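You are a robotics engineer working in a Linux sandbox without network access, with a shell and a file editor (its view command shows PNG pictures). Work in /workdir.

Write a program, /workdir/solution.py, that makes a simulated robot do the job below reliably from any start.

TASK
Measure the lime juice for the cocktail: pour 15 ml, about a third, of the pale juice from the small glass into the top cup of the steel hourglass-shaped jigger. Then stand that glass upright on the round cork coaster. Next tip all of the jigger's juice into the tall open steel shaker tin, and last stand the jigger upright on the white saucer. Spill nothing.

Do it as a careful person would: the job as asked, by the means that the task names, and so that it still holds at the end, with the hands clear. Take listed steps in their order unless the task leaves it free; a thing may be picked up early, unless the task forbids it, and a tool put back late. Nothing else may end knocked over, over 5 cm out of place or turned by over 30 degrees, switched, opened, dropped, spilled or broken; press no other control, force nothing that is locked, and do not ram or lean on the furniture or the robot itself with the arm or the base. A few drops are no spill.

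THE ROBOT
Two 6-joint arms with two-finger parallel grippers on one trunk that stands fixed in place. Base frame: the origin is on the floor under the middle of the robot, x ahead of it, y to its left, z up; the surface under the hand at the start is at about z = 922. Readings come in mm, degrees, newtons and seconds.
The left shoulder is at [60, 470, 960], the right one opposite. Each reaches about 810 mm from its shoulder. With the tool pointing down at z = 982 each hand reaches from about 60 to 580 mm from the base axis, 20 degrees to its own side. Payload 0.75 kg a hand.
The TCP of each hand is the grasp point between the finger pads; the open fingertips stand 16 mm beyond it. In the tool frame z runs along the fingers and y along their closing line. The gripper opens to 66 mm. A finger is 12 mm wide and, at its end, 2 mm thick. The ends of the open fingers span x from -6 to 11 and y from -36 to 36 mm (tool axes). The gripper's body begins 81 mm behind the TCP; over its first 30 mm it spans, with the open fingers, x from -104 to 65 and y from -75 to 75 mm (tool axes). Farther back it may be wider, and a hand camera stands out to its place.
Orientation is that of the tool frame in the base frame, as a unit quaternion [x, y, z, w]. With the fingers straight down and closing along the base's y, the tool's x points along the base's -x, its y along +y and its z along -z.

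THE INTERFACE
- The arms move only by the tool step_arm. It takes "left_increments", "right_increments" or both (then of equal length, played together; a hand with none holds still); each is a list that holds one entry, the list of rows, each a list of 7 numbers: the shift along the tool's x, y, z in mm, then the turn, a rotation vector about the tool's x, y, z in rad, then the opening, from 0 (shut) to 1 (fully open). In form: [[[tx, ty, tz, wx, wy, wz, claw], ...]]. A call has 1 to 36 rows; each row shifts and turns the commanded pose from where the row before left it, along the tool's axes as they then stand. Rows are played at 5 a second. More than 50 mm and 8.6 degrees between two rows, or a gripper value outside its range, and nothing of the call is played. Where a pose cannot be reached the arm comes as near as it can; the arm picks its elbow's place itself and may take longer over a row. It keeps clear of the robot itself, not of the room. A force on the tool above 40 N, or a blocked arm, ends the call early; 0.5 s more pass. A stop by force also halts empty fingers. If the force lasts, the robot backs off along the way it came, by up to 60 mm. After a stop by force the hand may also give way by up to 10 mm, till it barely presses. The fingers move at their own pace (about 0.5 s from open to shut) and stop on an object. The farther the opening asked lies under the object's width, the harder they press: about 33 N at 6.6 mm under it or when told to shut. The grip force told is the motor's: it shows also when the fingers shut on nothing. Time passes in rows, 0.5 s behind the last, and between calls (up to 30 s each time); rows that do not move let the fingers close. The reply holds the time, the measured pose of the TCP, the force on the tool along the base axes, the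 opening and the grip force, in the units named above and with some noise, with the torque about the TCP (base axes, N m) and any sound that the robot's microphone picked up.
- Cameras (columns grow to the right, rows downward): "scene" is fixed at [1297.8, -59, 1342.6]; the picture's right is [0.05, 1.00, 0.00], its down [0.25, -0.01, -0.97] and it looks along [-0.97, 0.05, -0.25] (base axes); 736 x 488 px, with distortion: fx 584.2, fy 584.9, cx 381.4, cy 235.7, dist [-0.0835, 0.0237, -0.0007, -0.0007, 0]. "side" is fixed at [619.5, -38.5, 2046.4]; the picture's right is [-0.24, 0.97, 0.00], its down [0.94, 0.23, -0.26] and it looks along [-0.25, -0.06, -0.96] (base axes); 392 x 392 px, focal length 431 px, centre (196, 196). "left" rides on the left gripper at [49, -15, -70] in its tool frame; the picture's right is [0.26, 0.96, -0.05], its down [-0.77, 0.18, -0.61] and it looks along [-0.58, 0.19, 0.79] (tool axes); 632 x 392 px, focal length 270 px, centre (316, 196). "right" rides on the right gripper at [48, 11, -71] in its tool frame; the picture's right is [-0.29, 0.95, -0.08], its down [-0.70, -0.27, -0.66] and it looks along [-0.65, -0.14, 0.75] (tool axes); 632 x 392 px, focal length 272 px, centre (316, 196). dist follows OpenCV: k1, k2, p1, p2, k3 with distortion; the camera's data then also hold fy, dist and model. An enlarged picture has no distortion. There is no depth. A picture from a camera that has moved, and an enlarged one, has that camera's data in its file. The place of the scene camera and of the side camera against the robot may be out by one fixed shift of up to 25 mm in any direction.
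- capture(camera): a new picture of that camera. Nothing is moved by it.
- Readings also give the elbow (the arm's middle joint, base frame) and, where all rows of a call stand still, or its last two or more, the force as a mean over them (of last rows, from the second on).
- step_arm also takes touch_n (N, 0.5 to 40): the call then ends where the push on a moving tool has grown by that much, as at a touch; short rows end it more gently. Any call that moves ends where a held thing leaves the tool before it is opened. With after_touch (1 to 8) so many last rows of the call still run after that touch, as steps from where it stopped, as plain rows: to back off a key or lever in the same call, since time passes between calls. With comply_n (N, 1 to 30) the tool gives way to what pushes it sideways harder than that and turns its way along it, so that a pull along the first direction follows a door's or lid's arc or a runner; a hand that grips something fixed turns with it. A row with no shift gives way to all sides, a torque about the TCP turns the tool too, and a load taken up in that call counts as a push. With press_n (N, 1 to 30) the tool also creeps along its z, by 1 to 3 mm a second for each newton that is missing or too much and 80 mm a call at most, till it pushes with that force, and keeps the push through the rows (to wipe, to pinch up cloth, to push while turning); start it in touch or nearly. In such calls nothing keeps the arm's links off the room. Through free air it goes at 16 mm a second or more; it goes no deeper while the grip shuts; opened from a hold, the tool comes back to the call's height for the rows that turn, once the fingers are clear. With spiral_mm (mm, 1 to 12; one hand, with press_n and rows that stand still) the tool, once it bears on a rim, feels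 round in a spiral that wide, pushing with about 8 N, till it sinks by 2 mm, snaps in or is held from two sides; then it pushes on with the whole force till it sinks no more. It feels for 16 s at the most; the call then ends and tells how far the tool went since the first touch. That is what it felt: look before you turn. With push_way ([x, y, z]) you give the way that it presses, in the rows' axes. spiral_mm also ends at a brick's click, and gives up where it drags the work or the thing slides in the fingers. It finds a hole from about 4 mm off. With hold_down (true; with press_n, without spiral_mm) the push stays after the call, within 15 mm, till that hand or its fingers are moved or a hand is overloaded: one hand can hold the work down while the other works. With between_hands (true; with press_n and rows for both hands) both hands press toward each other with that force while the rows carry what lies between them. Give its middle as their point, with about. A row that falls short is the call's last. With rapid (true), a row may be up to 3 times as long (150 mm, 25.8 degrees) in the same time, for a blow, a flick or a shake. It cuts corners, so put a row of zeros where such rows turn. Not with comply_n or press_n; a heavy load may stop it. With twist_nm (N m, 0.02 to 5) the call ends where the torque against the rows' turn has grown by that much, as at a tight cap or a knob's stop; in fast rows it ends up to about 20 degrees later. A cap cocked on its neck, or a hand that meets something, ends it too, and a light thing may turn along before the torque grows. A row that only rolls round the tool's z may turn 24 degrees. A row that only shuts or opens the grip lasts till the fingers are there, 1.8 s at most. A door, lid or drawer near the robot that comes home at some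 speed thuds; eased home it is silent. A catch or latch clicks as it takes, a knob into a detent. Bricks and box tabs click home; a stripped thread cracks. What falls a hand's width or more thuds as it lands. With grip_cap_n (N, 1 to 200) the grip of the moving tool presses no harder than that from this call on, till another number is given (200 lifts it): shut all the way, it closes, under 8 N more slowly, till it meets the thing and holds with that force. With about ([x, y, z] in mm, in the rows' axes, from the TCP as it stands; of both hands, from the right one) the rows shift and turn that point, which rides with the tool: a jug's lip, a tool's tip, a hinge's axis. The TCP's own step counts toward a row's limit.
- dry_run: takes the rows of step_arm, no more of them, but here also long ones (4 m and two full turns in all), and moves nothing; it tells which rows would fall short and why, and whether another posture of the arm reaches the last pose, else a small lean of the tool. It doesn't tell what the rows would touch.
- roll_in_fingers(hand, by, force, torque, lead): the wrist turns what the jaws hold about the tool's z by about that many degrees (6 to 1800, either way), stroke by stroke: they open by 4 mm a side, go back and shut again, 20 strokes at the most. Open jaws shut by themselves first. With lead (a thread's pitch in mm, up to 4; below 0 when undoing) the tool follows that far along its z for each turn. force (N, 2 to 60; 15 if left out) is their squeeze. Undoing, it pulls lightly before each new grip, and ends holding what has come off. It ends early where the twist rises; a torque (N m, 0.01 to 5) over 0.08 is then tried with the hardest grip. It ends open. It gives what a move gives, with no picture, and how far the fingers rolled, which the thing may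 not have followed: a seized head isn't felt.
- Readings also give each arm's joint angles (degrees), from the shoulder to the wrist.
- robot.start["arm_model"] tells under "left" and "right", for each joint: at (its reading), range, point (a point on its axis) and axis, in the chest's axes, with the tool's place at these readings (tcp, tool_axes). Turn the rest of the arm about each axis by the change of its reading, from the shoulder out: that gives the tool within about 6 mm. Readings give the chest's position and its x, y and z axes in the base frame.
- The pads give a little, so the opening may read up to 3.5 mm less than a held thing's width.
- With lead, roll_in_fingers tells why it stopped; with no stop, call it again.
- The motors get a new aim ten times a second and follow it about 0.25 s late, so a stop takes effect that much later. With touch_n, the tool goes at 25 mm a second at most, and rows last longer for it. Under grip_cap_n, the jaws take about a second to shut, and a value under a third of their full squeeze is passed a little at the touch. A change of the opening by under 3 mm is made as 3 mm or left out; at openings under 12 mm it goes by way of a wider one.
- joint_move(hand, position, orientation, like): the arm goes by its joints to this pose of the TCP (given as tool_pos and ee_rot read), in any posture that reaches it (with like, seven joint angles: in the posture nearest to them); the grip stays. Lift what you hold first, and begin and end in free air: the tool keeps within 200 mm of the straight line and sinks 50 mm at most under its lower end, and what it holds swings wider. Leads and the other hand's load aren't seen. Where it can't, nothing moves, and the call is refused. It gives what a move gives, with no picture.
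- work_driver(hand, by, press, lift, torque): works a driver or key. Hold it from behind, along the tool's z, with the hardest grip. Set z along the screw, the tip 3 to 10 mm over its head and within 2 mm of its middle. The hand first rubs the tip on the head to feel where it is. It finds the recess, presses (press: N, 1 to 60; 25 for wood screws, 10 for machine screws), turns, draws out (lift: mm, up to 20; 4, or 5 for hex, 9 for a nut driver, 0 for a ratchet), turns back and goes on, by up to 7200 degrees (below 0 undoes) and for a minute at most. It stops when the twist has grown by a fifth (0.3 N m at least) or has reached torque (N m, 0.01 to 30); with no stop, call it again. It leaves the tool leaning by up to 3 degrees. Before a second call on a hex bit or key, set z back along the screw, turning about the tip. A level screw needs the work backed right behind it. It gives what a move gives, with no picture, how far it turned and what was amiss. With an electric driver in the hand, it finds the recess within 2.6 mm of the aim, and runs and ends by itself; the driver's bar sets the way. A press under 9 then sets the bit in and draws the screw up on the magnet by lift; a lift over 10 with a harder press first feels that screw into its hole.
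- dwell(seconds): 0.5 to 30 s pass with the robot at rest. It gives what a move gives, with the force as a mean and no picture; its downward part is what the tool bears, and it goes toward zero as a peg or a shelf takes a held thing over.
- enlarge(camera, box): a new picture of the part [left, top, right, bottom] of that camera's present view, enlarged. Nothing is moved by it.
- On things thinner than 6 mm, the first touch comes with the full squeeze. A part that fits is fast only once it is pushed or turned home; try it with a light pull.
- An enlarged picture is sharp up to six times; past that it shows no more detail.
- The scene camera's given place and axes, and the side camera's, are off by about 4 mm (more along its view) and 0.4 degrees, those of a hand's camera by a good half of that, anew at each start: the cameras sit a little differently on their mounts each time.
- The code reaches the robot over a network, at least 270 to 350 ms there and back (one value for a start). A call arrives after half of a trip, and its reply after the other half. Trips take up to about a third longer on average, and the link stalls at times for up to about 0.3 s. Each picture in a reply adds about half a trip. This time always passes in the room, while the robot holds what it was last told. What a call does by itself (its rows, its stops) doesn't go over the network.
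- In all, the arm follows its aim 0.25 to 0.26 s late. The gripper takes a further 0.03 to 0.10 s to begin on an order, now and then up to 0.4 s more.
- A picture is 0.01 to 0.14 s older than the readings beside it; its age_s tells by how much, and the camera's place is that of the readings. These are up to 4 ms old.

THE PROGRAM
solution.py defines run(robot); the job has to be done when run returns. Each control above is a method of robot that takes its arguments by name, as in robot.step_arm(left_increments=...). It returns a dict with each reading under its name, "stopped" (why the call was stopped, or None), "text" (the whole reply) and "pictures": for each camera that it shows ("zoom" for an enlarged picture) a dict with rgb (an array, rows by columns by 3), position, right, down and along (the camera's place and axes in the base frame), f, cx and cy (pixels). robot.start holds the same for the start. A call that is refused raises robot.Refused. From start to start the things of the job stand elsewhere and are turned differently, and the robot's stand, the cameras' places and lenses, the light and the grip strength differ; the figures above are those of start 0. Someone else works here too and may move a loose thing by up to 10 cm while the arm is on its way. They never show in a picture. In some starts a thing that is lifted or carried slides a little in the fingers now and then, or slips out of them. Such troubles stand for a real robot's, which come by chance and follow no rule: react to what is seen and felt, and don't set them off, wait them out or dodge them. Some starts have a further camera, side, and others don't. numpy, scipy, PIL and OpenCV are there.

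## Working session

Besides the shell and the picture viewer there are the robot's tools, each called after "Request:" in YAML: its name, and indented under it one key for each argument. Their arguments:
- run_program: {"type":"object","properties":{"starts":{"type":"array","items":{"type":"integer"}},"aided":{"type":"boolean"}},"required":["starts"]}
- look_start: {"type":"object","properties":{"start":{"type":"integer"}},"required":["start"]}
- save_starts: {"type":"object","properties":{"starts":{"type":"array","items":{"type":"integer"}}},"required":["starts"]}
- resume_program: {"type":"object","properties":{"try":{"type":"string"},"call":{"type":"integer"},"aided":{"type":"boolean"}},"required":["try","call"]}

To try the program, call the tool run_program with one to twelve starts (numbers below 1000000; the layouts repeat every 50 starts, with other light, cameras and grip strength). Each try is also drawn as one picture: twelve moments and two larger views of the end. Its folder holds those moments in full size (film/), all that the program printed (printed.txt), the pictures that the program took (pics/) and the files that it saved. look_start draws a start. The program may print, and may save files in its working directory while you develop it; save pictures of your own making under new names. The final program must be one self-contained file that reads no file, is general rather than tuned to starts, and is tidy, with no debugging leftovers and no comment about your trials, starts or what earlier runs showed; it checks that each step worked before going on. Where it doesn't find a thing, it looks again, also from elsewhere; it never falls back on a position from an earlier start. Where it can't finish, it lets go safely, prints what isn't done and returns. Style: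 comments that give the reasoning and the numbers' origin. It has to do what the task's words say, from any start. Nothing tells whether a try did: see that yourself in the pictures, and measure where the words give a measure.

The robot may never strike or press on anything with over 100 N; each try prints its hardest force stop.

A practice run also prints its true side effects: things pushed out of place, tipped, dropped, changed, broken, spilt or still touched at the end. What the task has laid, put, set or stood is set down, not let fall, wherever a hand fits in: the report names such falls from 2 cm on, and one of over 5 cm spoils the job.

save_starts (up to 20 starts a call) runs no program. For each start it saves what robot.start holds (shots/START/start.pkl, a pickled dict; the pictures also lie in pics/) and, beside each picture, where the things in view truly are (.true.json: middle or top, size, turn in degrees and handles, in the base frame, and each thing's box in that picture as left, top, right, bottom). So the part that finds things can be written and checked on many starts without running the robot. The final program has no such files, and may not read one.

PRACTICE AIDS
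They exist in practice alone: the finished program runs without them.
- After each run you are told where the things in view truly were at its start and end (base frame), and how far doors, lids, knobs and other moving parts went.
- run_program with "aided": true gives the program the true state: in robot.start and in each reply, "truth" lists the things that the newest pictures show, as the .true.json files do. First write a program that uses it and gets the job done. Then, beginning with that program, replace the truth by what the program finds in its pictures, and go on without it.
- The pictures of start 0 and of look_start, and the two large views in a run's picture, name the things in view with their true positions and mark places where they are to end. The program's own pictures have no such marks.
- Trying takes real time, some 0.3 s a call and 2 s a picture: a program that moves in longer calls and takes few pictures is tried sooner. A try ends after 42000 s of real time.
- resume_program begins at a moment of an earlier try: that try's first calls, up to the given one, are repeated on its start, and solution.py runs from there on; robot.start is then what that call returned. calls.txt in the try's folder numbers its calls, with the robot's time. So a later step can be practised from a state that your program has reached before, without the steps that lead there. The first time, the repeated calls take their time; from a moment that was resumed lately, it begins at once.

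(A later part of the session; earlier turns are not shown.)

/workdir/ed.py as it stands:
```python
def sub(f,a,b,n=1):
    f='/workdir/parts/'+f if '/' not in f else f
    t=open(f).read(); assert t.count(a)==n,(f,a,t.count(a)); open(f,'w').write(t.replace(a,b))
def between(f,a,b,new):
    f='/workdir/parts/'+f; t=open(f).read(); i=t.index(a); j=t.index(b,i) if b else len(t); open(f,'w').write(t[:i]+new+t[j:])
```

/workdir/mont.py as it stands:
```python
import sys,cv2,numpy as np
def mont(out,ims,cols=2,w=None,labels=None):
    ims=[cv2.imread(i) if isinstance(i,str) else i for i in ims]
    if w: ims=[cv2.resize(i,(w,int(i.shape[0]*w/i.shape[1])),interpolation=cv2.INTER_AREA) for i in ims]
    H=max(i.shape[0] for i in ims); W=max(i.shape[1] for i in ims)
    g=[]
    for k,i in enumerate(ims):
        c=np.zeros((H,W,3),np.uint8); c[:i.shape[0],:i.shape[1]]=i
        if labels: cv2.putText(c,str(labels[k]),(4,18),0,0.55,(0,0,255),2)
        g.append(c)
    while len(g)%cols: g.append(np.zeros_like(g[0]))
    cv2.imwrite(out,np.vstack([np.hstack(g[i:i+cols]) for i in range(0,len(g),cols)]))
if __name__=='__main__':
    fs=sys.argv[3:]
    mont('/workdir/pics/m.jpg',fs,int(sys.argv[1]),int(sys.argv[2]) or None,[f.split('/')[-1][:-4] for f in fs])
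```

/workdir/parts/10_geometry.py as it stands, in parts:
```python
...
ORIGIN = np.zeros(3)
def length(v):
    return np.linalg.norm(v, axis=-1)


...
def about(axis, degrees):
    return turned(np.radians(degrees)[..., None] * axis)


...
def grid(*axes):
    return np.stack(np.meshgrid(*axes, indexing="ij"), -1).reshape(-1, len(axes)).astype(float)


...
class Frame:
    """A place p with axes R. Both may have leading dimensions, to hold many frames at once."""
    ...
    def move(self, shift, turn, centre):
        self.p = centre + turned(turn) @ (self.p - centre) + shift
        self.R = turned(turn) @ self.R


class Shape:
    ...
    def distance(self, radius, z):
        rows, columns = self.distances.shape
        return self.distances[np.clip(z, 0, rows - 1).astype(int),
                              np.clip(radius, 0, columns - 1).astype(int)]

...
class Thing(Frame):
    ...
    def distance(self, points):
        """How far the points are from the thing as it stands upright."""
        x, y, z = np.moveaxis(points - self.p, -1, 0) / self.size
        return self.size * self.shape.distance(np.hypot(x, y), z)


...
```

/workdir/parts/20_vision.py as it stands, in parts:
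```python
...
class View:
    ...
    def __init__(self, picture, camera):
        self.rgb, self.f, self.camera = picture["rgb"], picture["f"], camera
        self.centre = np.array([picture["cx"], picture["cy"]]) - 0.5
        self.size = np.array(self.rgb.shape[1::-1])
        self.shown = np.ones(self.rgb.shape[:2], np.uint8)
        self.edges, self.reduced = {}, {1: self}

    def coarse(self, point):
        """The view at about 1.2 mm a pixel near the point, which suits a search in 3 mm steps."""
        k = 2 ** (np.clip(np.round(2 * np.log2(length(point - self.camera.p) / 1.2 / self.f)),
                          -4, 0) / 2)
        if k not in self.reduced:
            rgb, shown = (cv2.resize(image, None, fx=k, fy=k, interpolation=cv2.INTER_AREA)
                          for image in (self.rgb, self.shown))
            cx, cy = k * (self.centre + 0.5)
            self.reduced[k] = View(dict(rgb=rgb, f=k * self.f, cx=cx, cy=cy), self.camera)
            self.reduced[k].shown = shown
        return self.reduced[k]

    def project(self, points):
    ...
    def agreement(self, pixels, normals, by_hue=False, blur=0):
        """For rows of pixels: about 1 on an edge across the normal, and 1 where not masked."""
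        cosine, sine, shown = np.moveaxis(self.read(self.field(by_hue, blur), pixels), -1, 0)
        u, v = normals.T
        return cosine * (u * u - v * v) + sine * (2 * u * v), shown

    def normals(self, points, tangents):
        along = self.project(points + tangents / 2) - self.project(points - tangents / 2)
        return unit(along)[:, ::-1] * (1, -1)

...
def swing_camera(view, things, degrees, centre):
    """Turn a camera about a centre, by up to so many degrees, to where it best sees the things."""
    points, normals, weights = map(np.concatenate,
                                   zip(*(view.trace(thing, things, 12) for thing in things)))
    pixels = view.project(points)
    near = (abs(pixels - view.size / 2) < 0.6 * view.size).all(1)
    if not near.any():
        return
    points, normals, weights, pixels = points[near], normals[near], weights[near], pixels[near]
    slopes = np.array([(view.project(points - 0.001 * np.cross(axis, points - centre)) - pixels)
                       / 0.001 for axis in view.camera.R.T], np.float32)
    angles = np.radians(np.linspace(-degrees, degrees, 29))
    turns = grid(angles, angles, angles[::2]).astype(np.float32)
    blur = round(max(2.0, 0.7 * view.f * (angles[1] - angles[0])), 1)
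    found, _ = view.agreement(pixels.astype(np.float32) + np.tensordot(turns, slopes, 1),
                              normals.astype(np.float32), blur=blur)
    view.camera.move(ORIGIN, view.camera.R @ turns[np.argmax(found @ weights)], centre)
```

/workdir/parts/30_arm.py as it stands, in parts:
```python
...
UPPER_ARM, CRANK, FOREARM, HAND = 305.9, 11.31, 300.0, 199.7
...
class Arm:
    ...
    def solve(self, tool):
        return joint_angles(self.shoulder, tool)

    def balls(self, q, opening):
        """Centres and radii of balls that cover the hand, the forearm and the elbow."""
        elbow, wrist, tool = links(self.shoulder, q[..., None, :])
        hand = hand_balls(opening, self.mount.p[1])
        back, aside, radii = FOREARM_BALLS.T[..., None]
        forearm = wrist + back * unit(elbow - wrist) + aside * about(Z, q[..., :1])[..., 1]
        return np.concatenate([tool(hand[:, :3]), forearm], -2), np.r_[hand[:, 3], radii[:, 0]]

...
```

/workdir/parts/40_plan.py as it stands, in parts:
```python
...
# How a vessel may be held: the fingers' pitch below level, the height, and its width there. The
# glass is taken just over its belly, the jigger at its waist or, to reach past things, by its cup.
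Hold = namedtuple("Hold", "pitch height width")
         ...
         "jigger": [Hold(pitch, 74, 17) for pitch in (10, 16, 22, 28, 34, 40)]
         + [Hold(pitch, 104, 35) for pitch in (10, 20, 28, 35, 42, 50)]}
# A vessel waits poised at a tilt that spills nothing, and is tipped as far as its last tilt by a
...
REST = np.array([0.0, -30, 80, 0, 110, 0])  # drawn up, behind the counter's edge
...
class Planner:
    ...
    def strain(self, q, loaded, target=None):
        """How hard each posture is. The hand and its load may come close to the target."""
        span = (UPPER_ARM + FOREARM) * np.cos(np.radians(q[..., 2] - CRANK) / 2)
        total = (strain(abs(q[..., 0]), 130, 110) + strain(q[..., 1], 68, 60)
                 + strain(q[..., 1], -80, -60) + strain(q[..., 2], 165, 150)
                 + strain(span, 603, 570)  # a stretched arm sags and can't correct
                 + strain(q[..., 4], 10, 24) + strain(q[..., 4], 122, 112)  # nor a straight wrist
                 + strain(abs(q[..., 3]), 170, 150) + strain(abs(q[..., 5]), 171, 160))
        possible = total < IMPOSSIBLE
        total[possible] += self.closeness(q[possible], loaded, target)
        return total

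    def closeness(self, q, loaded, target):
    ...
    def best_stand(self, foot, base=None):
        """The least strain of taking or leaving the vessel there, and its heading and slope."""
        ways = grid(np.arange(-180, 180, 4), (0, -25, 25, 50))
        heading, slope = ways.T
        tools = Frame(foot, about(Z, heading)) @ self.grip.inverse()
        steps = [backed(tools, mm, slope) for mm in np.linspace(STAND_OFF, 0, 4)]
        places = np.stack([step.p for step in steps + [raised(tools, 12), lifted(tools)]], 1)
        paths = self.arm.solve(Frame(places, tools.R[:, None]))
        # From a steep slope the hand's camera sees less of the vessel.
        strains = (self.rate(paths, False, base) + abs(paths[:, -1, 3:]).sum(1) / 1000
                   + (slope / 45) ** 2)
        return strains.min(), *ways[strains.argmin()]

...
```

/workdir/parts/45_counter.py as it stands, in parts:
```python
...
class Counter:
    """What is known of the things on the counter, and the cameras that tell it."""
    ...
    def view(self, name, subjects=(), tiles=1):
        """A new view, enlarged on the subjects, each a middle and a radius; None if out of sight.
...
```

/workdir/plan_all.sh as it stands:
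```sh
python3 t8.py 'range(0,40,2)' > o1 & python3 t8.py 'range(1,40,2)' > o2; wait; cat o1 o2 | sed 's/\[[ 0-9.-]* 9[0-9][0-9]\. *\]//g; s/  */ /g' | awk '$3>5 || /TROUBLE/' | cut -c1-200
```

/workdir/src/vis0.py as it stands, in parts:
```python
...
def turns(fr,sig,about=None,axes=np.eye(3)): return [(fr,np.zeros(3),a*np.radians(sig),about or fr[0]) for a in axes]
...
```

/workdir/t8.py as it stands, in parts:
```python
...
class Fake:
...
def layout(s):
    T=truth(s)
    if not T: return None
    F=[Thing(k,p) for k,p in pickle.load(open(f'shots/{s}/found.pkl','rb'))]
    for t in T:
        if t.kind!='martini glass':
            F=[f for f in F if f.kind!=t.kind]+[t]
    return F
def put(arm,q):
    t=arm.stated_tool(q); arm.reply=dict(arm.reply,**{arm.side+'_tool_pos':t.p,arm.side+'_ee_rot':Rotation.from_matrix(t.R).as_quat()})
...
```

```bash
cd /workdir && ls runs/035_start60 | grep jpg | tr '\n' ' '; cat dev.py | head -40; python3 - <<'EOF'
from dev import *
fs=[f'runs/035_start60/v0{n}_look.jpg' for n in (16,19,22,21)]+[f'runs/035_start64/v0{n}_look.jpg' for n in (19,22)]
mont('pics/m.jpg',[cv2.imread(f) for f in fs],2,760)
EOF
```

```text
v001_survey.jpg v002_survey.jpg v003_survey.jpg v004_survey.jpg v005_survey.jpg v006_look.jpg v007_look.jpg v008_look.jpg v009_look.jpg v010_look.jpg v011_look.jpg v012_look.jpg v013_look.jpg v014_look.jpg v015_look.jpg v016_look.jpg v017_look.jpg v018_look.jpg v019_look.jpg v020_look.jpg v021_look.jpg v022_look.jpg v023_look.jpg v024_look.jpg v025_look.jpg v026_look.jpg "development helpers"
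import glob,pickle,json,os,sys,time
os.environ.setdefault('OMP_NUM_THREADS','1')
for _f in sorted(glob.glob('/workdir/parts/*.py')): exec(compile(open(_f).read(),_f,'exec'))
from mont import mont
cv2.setNumThreads(1)
np.set_printoptions(linewidth=220,suppress=True,precision=1)
NAMES={'glass':'lime juice glass','jigger':'jigger','tin':'shaker tin','saucer':'salt saucer','coaster':'coaster','liqueur bottle':'orange liqueur bottle','mezcal bottle':'mezcal bottle','martini glass':'martini glass','bottle cap':'bottle cap'}
def truth(s):
    f=f'/workdir/shots/{s%50}/pics/000_scene.true.json'
    if not os.path.exists(f): return []
    tr=json.load(open(f))['things']; z0=tr[0]['foot_top_z'][0]; out=[]
    for k,n in NAMES.items():
        for t in [t for t in tr if t['name']==n][:1+(k=='martini glass')]: out.append(Thing(k,[*t.get('centre',t.get('top'))[:2],z0]))
    return out
def undist(p):
    if 'dist' not in p: return p
    K=np.array([[p['f'],0,p['cx']],[0,p['fy'],p['cy']],[0,0,1]]); N=K.copy(); N[1,1]=p['f']
    return dict(p,rgb=cv2.undistort(p['rgb'],K,np.array(p['dist'],float),None,N))
def draw(v,things,s=1):
    im=cv2.resize((v.rgb[...,::-1]*(.5+.5*v.shown[...,None])+[60,0,0]*(1-v.shown[...,None])).astype(np.uint8),None,fx=s,fy=s,interpolation=cv2.INTER_CUBIC)
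    for th in things:
        for u in v.project(v.trace(th,things)[0]):
            if abs(u).max()<5000: cv2.circle(im,tuple((((u+.5)*s-.5)*16).round().astype(int)),12,(0,0,255),-1,cv2.LINE_AA,4)
    return im

def load(f):
    d=pickle.load(open(f,'rb')); d['rgb']=cv2.imdecode(d['png'],1)
    v=View(d,Frame(d['p'],d['R'])); v.shown=cv2.imdecode(d['shown'],0)
    T=[]
    for k,p,R,s in d['things']:
        t=Thing(k,p,R); t.size=s; T.append(t)
    v.things=T; v.d=d; v.D={t.kind:t for t in T}
    return v
```

View /workdir/pics/m.jpg

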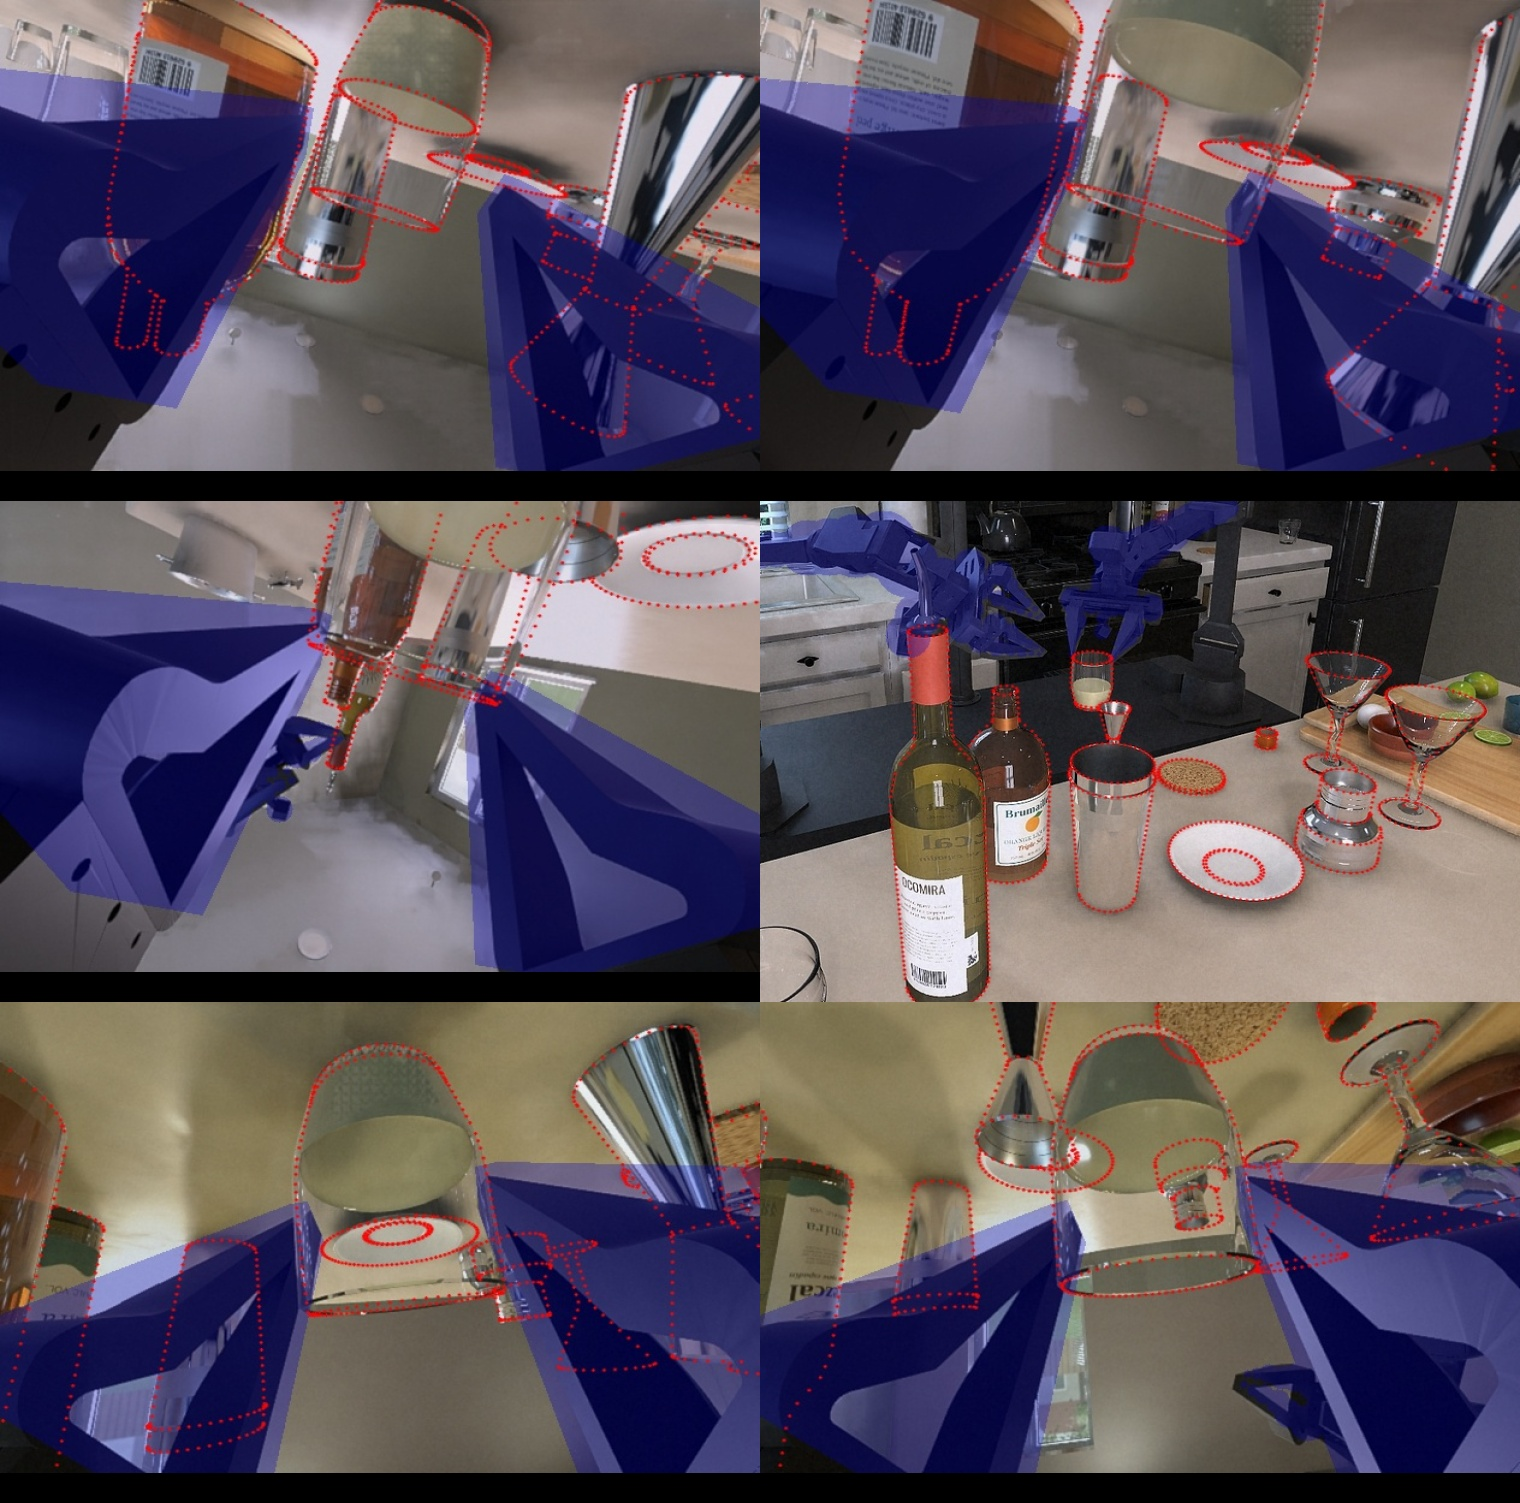

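```bash
cd /workdir && for d in runs/*; do if [ -f $d/log.txt ]; then g=$(grep "grip \[" $d/log.txt | head -7 | sed 's/.*grip \[//; s/\].*//' | awk '{printf "%s ", $3}'); [ -n "$g" ] && echo "${d#runs/} $(grep -m1 "] width" $d/log.txt | awk '{print $3}') : $g"; fi; done; grep -E "^t(9[0-9]|10[0-9]|11[0-9]) l" runs/035_start60/moves.txt | cut -c1-170; ls runs | head -40 | tr '\n' ' '
```

```text
017_start22 57.10 : 44.6 49.8 50.6 52.8 52.8 74.6 73.5 
021_start23  : 44.6 44.5 44.5 
022_start23  : 44.6 44.6 
023_start1 56.70 : 46.4 52.3 52.7 52.7 58.2 60.3 73.8 
023_start18 58.40 : 44. 44. 42.1 44. 42.2 
023_start3 57.70 : 44.2 44.2 44.2 44.6 44.8 73.5 74.1 
025_start51 55.40 : 35.6 35.7 35.9 33.9 33.7 33.7 74.3 
025_start53 55.50 : 34.8 34.9 34. 35.8 35.8 36. 75.2 
025_start68 55.10 : 44. 44.1 44.1 44.7 44. 44.4 44.2 
026_start53  : 34. 34.2 
027_start53  : 33.8 33.8 37. 
028_start53  : 33.9 33.8 33.5 
030_start53  : 33.9 32.6 
031_start53  : 33.8 33.3 
032_start53  : 33.8 33.5 
033_start54 57.50 : 42.2 42.5 42.6 42.5 42.9 42.6 42.4 
033_start55 58.50 : 40.9 40.9 40.8 40.8 
033_start56 57.00 : 44.1 44. 44.3 44.3 45.2 44. 44. 
033_start57 57.30 : 41.4 41.4 41.4 41.3 46.6 42.8 42. 
034_start54 57.70 : 44.8 44.6 44.8 44.9 44.5 44.9 44.9 
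034_start55 58.90 : 43.1 43.1 43.5 43.8 43.2 43.3 43.7 
034_start56 58.10 : 46.5 46.6 46.8 47.1 46.7 46.9 46.9 
034_start57 58.10 : 42.7 42.9 43.1 43.3 43.1 42.7 42.6 
035_start58 58.80 : 43.5 
035_start59 58.80 : 46.6 46.6 46.5 46.5 46.5 46.5 46.5 
035_start60 57.30 : 69. 80.8 83.4 
035_start61 57.50 : 45.4 45.5 46.1 46.3 45.6 45.9 46.1 
035_start63 57.60 : 44.7 44.8 44.8 44.8 44.8 44.8 44.8 
035_start64 57.80 : 55.7 62.7 
035_start65 58.00 : 44.5 43.3 43.2 43.2 43.3 43.5 43.8 
t94 l n9 tcp [355.2 -76.8 994.1] q [-77.  42.  56.  62.  71. -88.] lag [-0.1  0.4  0.4 -0.7  0.2  0.7] F [-6.0, 21.9, -1.2] w 65.9 0.0  
t96 l n4 tcp [355.3 -76.6 990.2] q [-77.  43.  56.  62.  71. -89.] lag [ 0.2  0.5  0.1 -0.6 -0.   0.4] F [-2.6, 15.4, -0.1] w 65.9 0.0  
t100 l n5 tcp [362.3 -78.6 985.5] q [-76.  44.  55.  62.  71. -87.] lag [-0.1  0.6  0.2 -0.3  0.2  0.1] F [-6.4, 26.0, -2.5] w 65.9 0.0  
t103 l n9 tcp [394.3 -80.6 966.8] q [-73.  48.  51.  62.  68. -86.] lag [-0.2  0.6  0.3 -0.2  0.3  0.2] F [-7.8, 22.2, -0.7] w 65.9 0.1  
t105 l n4 tcp [395.5 -81.9 968.2] q [-73.  48.  51.  62.  68. -86.] lag [-0.1  0.6  0.3 -0.2  0.   0.6] F [-8.7, 27.9, -2.7] w 65.9 0.1  
t106 l n4 tcp [396.5 -82.5 971.2] q [-73.  48.  50.  62.  68. -87.] lag [-0.1  2.1 -0.6 -0.3  0.3  0.5] F [-6.3, 18.7, -5.4] w 60.8 0.1  
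t108 l n4 tcp [396.6 -82.3 971.3] q [-73.  48.  50.  62.  68. -87.] lag [-0.1  1.9 -0.5 -0.3  0.3  0.5] F [-1.9, 0.4, -0.2] w 57.3 33.5  
t111 l n9 tcp [ 381.1  -81.1 1002.4] q [-74.  45.  49.  61.  72. -83.] lag [ 0.2  3.5 -0.1 -0.4  0.1  0.5] F [-0.3, 4.8, -11.5] w 56.2 32.9  
002_start1 004_start4 005_start4 006_start10 007_start10 008_start11 008_start22 008_start3 009_start11 009_start22 009_start3 010_start23 011_start23 012_start23 013_start23 014_start23 015_start23 016_start23 017_start22 018_start22 019_start22 020_start22 021_start23 022_start23 023_start1 023_start18 023_start3 025_start51 025_start53 025_start68 026_start53 027_start53 028_start53 029_start53 030_start53 031_start53 032_start53 033_start54 033_start55 033_start56 
```

```bash
cd /workdir; awk '/leg jigger 47/{p=1} p' runs/035_start63/log.txt | grep -vE "errors|  v[0-9]|route|look right| load " | sed 's/  */ /g' | cut -c1-140 | head -60
```

```text
[270] leg jigger 47.37 (0, 1) right Hold(pitch=28, height=104, width=35) take 1.21 pour inf put 46.16 [665.7 -94.5 925.9]
[273] width 34.60 34.96 slope 0.00
[274] grip [ 1.5 0.8 105.4] [ -0. -28.] tilt 0.68 [0.4 0.5 0.4]
[274] put 1000000000.19 76.00 0.00
[274] TROUBLE the right hand has no room to set the jigger down
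[276] grip [ 1.6 0.8 105.4] [ -0. -28.] tilt 0.69 [0.4 0.5 0.4]
[276] put 0.17 32.00 0.00
[278] grip [ -0.6 0.7 106. ] [ 0. -28.] tilt 0.29 [0.3 0.5 0.3]
[280] grip [ -1.6 0. 103.9] [ 0. -28.] tilt 0.30 [0.3 0.4 0.4]
[280] lower [-3.5 -4.6 -4.7 -4.8]
[280] lowered [ 1.3 -1.1 -7.3] 0.27
[280] 
[280] TROUBLE the jigger has not come to rest at the right height
[282] grip [-3.8 0. 94.1] [ 0. -24.] tilt 4.38 [0.4 0.4 0.4]
[282] put 1000000002.15 76.00 25.00
[282] TROUBLE the right hand has no room to set the jigger down
[283] grip [-3.8 0. 94.1] [ 0. -24.] tilt 4.25 [0.4 0.4 0.4]
[283] put 0.20 32.00 0.00
[285] grip [-3.8 0.1 94.1] [ 0. -24.] tilt 0.41 [0.4 0.4 0.4]
[286] grip [-4. 0.1 93.9] [ 0. -24.] tilt 0.15 [0.3 0.4 0.4]
[286] lower [ -3.3 -6.2 -8.5 -14.5 -15.2 -18.8 -18.9 -19.4 -19.7]
[286] lowered [ 4.1 3.7 -12.1] 1.56
[286] 
[286] TROUBLE the jigger has not come to rest at the right height
[288] grip [-4.9 -0.5 81.4] [ 0. -20.8] tilt 1.55 [0.4 0.4 0.2]
[288] put 999999999.06 28.00 0.00
[288] TROUBLE the right hand has no room to set the jigger down
[289] grip [-5. -0.4 81.4] [ 0. -20.8] tilt 1.87 [0.4 0.4 0.3]
[290] put 0.24 24.00 0.00
[291] grip [-5.1 -1.2 81.4] [ 0. -20.8] tilt 0.44 [0.4 0.4 0.4]
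[293] grip [-5.1 -1.4 81.3] [ -0. -20.8] tilt 0.43 [0.3 0.4 0.4]
[293] lower [-2.3 -5.8 -8.3 -8.4 -8.5]
[293] lowered [ 5.2 2.8 -0.8] 1.30
[293] 
[305] leg jigger 27.64 (0, 1) right Hold(pitch=28, height=104, width=35) take 1.17 pour inf put 26.47 [665.7 -94.5 925.9]
[307] width 26.30 34.96 slope 0.00
[307] TROUBLE the fingers have missed the jigger
[307] track jigger 0.10 found 94.19 [-6. -3. 0.] MOVED
[318] leg jigger 29.48 (0, 1) right Hold(pitch=28, height=104, width=35) take 1.17 pour inf put 28.31 [665.6 -94.5 925.9]
[321] width 23.40 34.96 slope 0.00
[321] TROUBLE the fingers have missed the jigger
[321] track jigger 0.04 found 106.93 [-12. -6. 0.] MOVED
[333] leg jigger 27.58 (0, 1) right Hold(pitch=28, height=104, width=35) take 1.17 pour inf put 26.41 [665.6 -94.5 925.9]
[335] width 27.70 34.96 slope 0.00
[335] TROUBLE the fingers have missed the jigger
```

View /workdir/runs/035_start63/film.png

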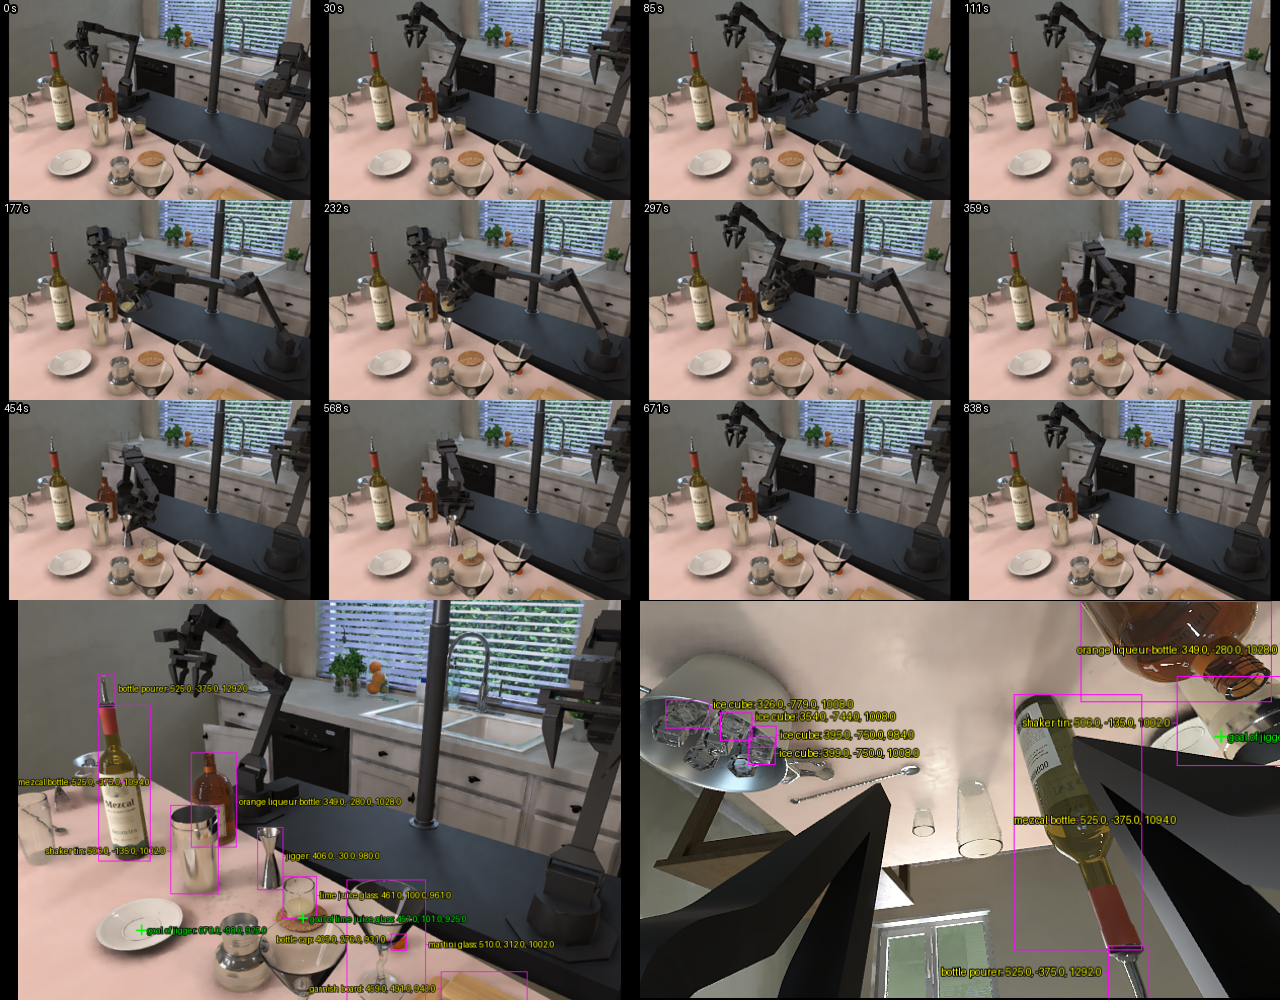

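```bash
cd /workdir && cat > e3.py <<'EOF'
from ed import *
V='20_vision.py'
sub(V,'self.edges, self.reduced = {}, {1: self}','self.edges, self.reduced = {}, {}')
sub(V,'        if k not in self.reduced:\n','        if k < 1 and k not in self.reduced:\n')
sub(V,'        return self.reduced[k]\n','        return self.reduced.get(k, self)\n')
sub(V,'''    found, _ = view.agreement(pixels.astype(np.float32) + np.tensordot(turns, slopes, 1),
                              normals.astype(np.float32), blur=blur)
    view.camera.move(ORIGIN, view.camera.R @ turns[np.argmax(found @ weights)], centre)''','''    pixels, normals = np.float32([pixels, normals])
    found = [view.agreement(pixels + np.tensordot(some, slopes, 1), normals, blur=blur)[0] @ weights
             for some in np.split(turns, len(angles))]
    view.camera.move(ORIGIN, view.camera.R @ turns[np.argmax(found)], centre)''')
P='40_plan.py'
sub(P,'''        total[possible] += self.closeness(q[possible], loaded, target)
''','''        batches = np.array_split(q[possible], possible.sum() // 1000 + 1)  # to spare memory
        total[possible] += np.hstack([self.closeness(some, loaded, target) for some in batches])
''')
sub(P,'''[Hold(pitch, 104, 35) for pitch in (10, 20, 28, 35, 42, 50)]''','''[Hold(pitch, 116, 43) for pitch in (10, 18, 24, 30, 36, 42, 50)]''')
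sub(P,'to reach past things, by its cup.','to reach past things, by its rim.')
sub(P,'(0, -25, 25, 50))','(0, -25, 25, 50, 70))')
EOF
python3 e3.py; cat > t32.py <<'EOF'
"t32.py LAYOUTS: what limits the jigger's way on to the saucer"
from t8 import *
for s in eval(sys.argv[1]):
    F=layout(s); c=Counter(Fake(s)); c.things=F; c.z=c['glass'].p[2]; c['glass'].p=c['coaster'].p+6*Z
    for a in c.arms.values(): put(a,REST)
    foot=c['saucer'].p+6*Z; print(s,foot,[round(length((foot-a.shoulder)[:2])) for a in c.arms.values()])
    for a in c.arms.values():
      for h,w in ((74,17),(116,43)):
        W=grid(np.arange(-10,70,2),np.arange(-180,180,2))
        R=about(Z,W[:,1])@about(Y,90+W[:,0]); q=a.solve(Frame(foot+h*Z+0*R[...,0],R))
        span=(UPPER_ARM+FOREARM)*np.cos(np.radians(q[:,2]-CRANK)/2)
        cs,r=a.balls(q,66); th=[t for t in F if t.kind not in('jigger','saucer')]
        G=np.array([t.distance(cs)-r for t in th]); g=G.min((0,2)); hz=(cs[...,2]-r).min(1)-c.z
        for lim in (590,600):
            ok=(span<lim)&(q[:,4]>12)&(q[:,4]<120)&(hz>10)
            if ok.any():
                i=np.argmax(np.where(ok,g,-99)); print('  ',a.side,h,lim,'pitch,head',W[i],'gap %.0f'%g[i],[(t.kind[:4],round(G[k,i].min()),int(G[k,i].argmin())) for k,t in enumerate(th) if G[k,i].min()<40],q[i].round())
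EOF
python3 t32.py 2,13,24,37; bash plan_all.sh
```

```text
2 [677. -78. 917.] [825, 731]
   right 74 590 pitch,head [-2. -6.] gap 1 [('tin', 1, 34), ('liqu', 33, 39)] [  45.   63.   39. -102.   52.  106.]
   right 74 600 pitch,head [ -2. -10.] gap 11 [('tin', 11, 36), ('liqu', 39, 39)] [ 45.  68.  28. -97.  56.  99.]
   right 116 590 pitch,head [30. 22.] gap 9 [('tin', 9, 34), ('liqu', 9, 38)] [ 36.  48.  39. -21.  35.  24.]
   right 116 600 pitch,head [32. 16.] gap 13 [('tin', 13, 31), ('liqu', 19, 38)] [ 37.  52.  30. -26.  45.  31.]
13 [670. -98. 925.] [834, 714]
   right 74 590 pitch,head [20. 62.] gap 7 [('tin', 11, 28), ('liqu', 7, 44), ('mezc', 8, 37)] [ 22.  49.  50.  69.  41. -80.]
   right 74 600 pitch,head [20. 62.] gap 7 [('tin', 11, 28), ('liqu', 7, 44), ('mezc', 8, 37)] [ 22.  49.  50.  69.  41. -80.]
   right 116 590 pitch,head [22. 62.] gap 10 [('tin', 10, 28), ('liqu', 14, 44), ('mezc', 10, 37)] [ 22.  48.  42.  58.  45. -66.]
   right 116 600 pitch,head [26. 62.] gap 10 [('tin', 10, 28), ('liqu', 10, 44), ('mezc', 13, 37)] [ 22.  50.  36.  50.  49. -58.]
24 [628. -29. 935.] [756, 719]
   left 74 590 pitch,head [ 16. -22.] gap 27 [('shak', 27, 28), ('glas', 29, 37), ('tin', 28, 24)] [-48.  55.  40.  63.  28. -67.]
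   left 74 600 pitch,head [ 24. -24.] gap 30 [('shak', 30, 28), ('tin', 31, 24)] [-47.  57.  29.  37.  35. -42.]
   left 116 590 pitch,head [ 18. -48.] gap 44 [] [-39.  50.  39. -24.  21.  26.]
   left 116 600 pitch,head [ 22. -44.] gap 49 [] [-40.  52.  33.  -7.  27.   8.]
   right 74 590 pitch,head [38. 30.] gap -2 [('tin', -2, 36), ('liqu', 0, 41)] [ 40.  48.  38. -12.  42.  15.]
   right 74 600 pitch,head [40. 28.] gap -1 [('tin', 1, 36), ('liqu', -1, 43)] [ 40.  51.  32. -13.  48.  17.]
   right 116 590 pitch,head [32. 24.] gap 13 [('tin', 16, 34), ('liqu', 13, 41)] [ 42.  46.  38. -23.  42.  27.]
   right 116 600 pitch,head [34. 22.] gap 17 [('tin', 21, 34), ('liqu', 17, 43)] [ 42.  49.  31. -23.  48.  28.]
37 [601. -52. 934.] [752, 684]
   left 74 590 pitch,head [ 22. -28.] gap 41 [] [-49.  53.  38.  44.  29. -48.]
   left 74 600 pitch,head [ 26. -26.] gap 45 [] [-49.  57.  28.  35.  38. -40.]
   left 116 590 pitch,head [ 14. -24.] gap 56 [] [-51.  52.  38.  61.  30. -64.]
   left 116 600 pitch,head [ 18. -22.] gap 61 [] [-51.  56.  28.  49.  38. -52.]
   right 74 590 pitch,head [44. 60.] gap 24 [('tin', 24, 37), ('liqu', 25, 39)] [ 32.  45.  42.  25.  53. -36.]
   right 74 600 pitch,head [44. 60.] gap 24 [('tin', 24, 37), ('liqu', 25, 39)] [ 32.  45.  42.  25.  53. -36.]
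   right 116 590 pitch,head [42. 48.] gap 46 [] [ 35.  40.  43.  13.  50. -17.]
   right 116 600 pitch,head [42. 48.] gap 46 [] [ 35.  40.  43.  13.  50. -17.]
2 TROUBLE no arm has room to handle the glass 8s
2 jigger 31.2 (0, 8) right (16, 74, 17) take 0.3 pour 1.8 put 0.3 [-70. 60. 32. 40.] jigger 23.9 (0, 1) right (30, 116, 43) take 1.1 pour inf put 22.7 25s
4 TROUBLE no arm has room to handle the glass 8s
10 TROUBLE no arm has room to handle the glass 10s
10 jigger 12.4 (0, 12) right (16, 74, 17) take 0.3 pour 6.7 put 0.2 [-60. 60. 32. 72.] jigger 0.2 (0, 1) left (34, 74, 17) take 0.1 pour inf put 0.1 16s
12 TROUBLE no arm has room to handle the glass 11s
14 TROUBLE no arm has room to handle the glass 16s
16 TROUBLE no arm has room to handle the glass 15s
18 TROUBLE no arm has room to handle the glass 12s
18 jigger 5.9 (0, 1) right (10, 74, 17) take 1.7 pour 1.6 put 2.5 [-70. 70. 32. 40.] 15s
20 TROUBLE no arm has room to handle the glass 8s
22 TROUBLE no arm has room to handle the glass 11s
24 TROUBLE no arm has room to handle the glass 8s
26 TROUBLE no arm has room to handle the glass 11s
26 jigger 5.2 (0, 1) right (22, 74, 17) take 0.2 pour 4.8 put 0.2 [-80. 60. 32. 72.] 13s
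28 TROUBLE no arm has room to handle the glass 13s
30 TROUBLE no arm has room to handle the glass 15s
32 TROUBLE no arm has room to handle the glass 17s
34 TROUBLE no arm has room to handle the glass 12s
36 TROUBLE no arm has room to handle the glass 14s
36 jigger 7.2 (0, 1) right (40, 74, 17) take 0.8 pour 1.1 put 5.4 [-70. 70. 32. 40.] 20s
38 TROUBLE no arm has room to handle the glass 12s
1 TROUBLE no arm has room to handle the glass 18s
3 TROUBLE no arm has room to handle the glass 13s
3 jigger 9.1 (0, 1) right (16, 74, 17) take 0.2 pour 4.6 put 4.2 [-60. 60. 32. 72.] 16s
5 TROUBLE no arm has room to handle the glass 13s
5 jigger 5.5 (0, 1) right (40, 74, 17) take 0.5 pour 2.2 put 2.8 [100. -80. 32. 50.] 17s
7 TROUBLE no arm has room to handle the glass 19s
9 TROUBLE no arm has room to handle the glass 11s
11 TROUBLE no arm has room to handle the glass 13s
13 TROUBLE no arm has room to handle the glass 15s
13 jigger 24.0 (0, 0) right (22, 74, 17) take 0.2 pour 0.1 put 0.2 [ 60. -80. 32. 40.] jigger 18.4 (0, 1) right (24, 116, 43) take 1.2 pour inf put 17.2 30s
15 TROUBLE no arm has room to handle the glass 17s
19 TROUBLE no arm has room to handle the glass 16s
21 TROUBLE no arm has room to handle the glass 14s
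21 jigger 6.3 (0, 1) left (10, 74, 17) take 1.0 pour 3.9 put 1.4 [-130. 90. 26. 40.] 19s
23 TROUBLE no arm has room to handle the glass 14s
25 TROUBLE no arm has room to handle the glass 9s
27 TROUBLE no arm has room to handle the glass 16s
29 TROUBLE no arm has room to handle the glass 5s
31 TROUBLE no arm has room to handle the glass 7s
31 jigger 8.6 (0, 11) right (22, 74, 17) take 0.2 pour 2.5 put 0.2 [-80. 60. 32. 50.] jigger 0.7 (0, 1) left (22, 74, 17) take 0.2 pour inf put 0.5 16s
33 TROUBLE no arm has room to handle the glass 15s
35 TROUBLE no arm has room to handle the glass 12s
35 jigger 7.5 (0, 14) right (22, 74, 17) take 0.2 pour 1.8 put 0.2 [-80. 70. 32. 40.] jigger 0.2 (0, 1) left (28, 74, 17) take 0.1 pour inf put 0.1 17s
37 TROUBLE no arm has room to handle the glass 8s
```

```bash
cd /workdir && ls runs/025_start51 | grep -v "^v0" | tr '\n' ' '; grep -h "leg glass" runs/025*/log.txt runs/023*/log.txt | cut -c1-90; for r in 023_start1 017_start22 025_start51; do echo $r; grep -E "w 5[0-9]" runs/$r/moves.txt | sed 's/ q .*w / w /; s/tcp//; s/  */ /g' | head -14 | tr '\n' '|'; echo; done; sed -i 's/c.z=c\[.glass.\].p\[2\]$/c.z=c["glass"].p[2]; c["glass"].ml=52/' t8.py; grep -c ml=52 t8.py
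```

```text
calls.txt ck_glass.pkl ck_jigger.pkl film film.png log.txt moves.txt pics printed.txt solution.py [50] leg glass 2.02 (0, 1) left Hold(pitch=32, height=35, width=58) take 0.79 pour 0.86 pu
[45] leg glass 2.51 (0, 1) left Hold(pitch=32, height=35, width=58) take 0.80 pour 1.36 pu
[48] leg glass 4.21 (0, 1) right Hold(pitch=26, height=45, width=57) take 1.20 pour 2.70 p
[49] leg glass 2.32 (0, 1) left Hold(pitch=50, height=45, width=57) take 0.39 pour 1.85 pu
[48] leg glass 3.92 (0, 1) right Hold(pitch=50, height=45, width=57) take 0.48 pour 3.06 p
[46] leg glass 3.18 (0, 1) left Hold(pitch=50, height=45, width=57) take 0.08 pour 3.06 pu
023_start1
t87 l n4 [ 301.4 -157.8 965.6] w 59.9 0.0 |t89 l n4 [ 301.3 -157.4 965.6] w 56.7 33.2 |t92 l n9 [ 300.9 -156.6 992.6] w 56.7 33.1 |t101 l n27 [ 450.5 0.9 1103.7] w 55.1 27.7 |t117 l n27 [ 411.2 -18. 1084.4] w 55.1 27.3 |t119 l n5 [ 413. -18.3 1081.3] w 55.1 27.2 |t121 l n5 [ 413.1 -20.4 1081.3] w 55.1 27.5 |t122 l n5 [ 411.3 -20.7 1079.8] w 55.1 27.4 |t124 l n5 [ 412.1 -18.8 1079.8] w 55.1 27.1 |t126 l n5 [ 413.5 -17.6 1080.1] w 55.1 27.7 |t128 l n5 [ 413.4 -18. 1080.1] w 55.1 27.2 |t134 l n5 [ 413.1 -19.8 1075.8] w 55.1 27.3 |t136 l n6 [ 412. -18.2 1077.4] w 55.1 26.8 |t138 l n5 [ 413.7 -16.9 1083.4] w 55.1 27.2 |
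017_start22
t96 l n4 [ 470.1 -126.7 972. ] w 57.1 27.9 |t99 l n9 [ 471. -126.7 997. ] w 57.1 28.0 |t108 l n26 [ 369.4 59.6 1106.3] w 56.9 27.0 |t126 l n24 [ 406.3 52.1 1086.5] w 56.9 27.1 |t127 l n5 [ 405.6 52.8 1094.2] w 56.9 26.6 |t129 l n5 [ 407.4 52.6 1089.9] w 56.9 27.1 |t140 l n18 [ 408.7 49.6 1085. ] w 56.9 27.7 |t148 l n14 [ 371.8 56.9 1107.7] w 56.9 26.8 |t161 l n31 [ 414.9 166.1 1018.1] w 56.9 26.4 |t167 l n7 [413.1 166.9 999.2] w 56.9 26.6 |t169 l n5 [411.8 165.5 997.1] w 56.9 26.7 |t171 l n5 [ 411.6 165.6 1001.9] w 56.9 27.0 |t172 l n5 [ 412.4 165.1 1000.5] w 56.9 26.0 |t178 l n5 [412.3 163.9 992.9] w 56.9 26.7 |
025_start51
t110 l n4 [ 297.2 -162.1 957.5] w 55.4 33.4 |t113 l n9 [ 289.2 -146.3 960.2] w 55.4 32.6 |t116 l n9 [ 287. -152. 998.6] w 55.4 32.8 |t122 l n11 [ 316.6 -73.8 1085.9] w 55.4 32.5 |t142 l n27 [ 348. -58. 1065.5] w 55.4 33.2 |t144 l n5 [ 347.8 -56.6 1072.6] w 55.4 32.9 |t146 l n5 [ 349.5 -55.5 1073.1] w 55.4 32.6 |t148 l n5 [ 351.6 -55.8 1070.8] w 55.4 32.9 |t149 l n5 [ 349. -57.5 1062.9] w 55.4 32.5 |t151 l n5 [ 347.8 -57.5 1067.8] w 55.4 32.6 |t153 l n5 [ 350.9 -56. 1071.3] w 55.4 32.4 |t166 l n32 [ 348.4 -56.8 1074.5] w 54.6 30.7 |t172 l n19 [ 318.8 -75.3 1081.5] w 54.6 30.2 |t191 l n16 [ 323.2 118.2 1004.4] w 54.6 29.7 |
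1
```

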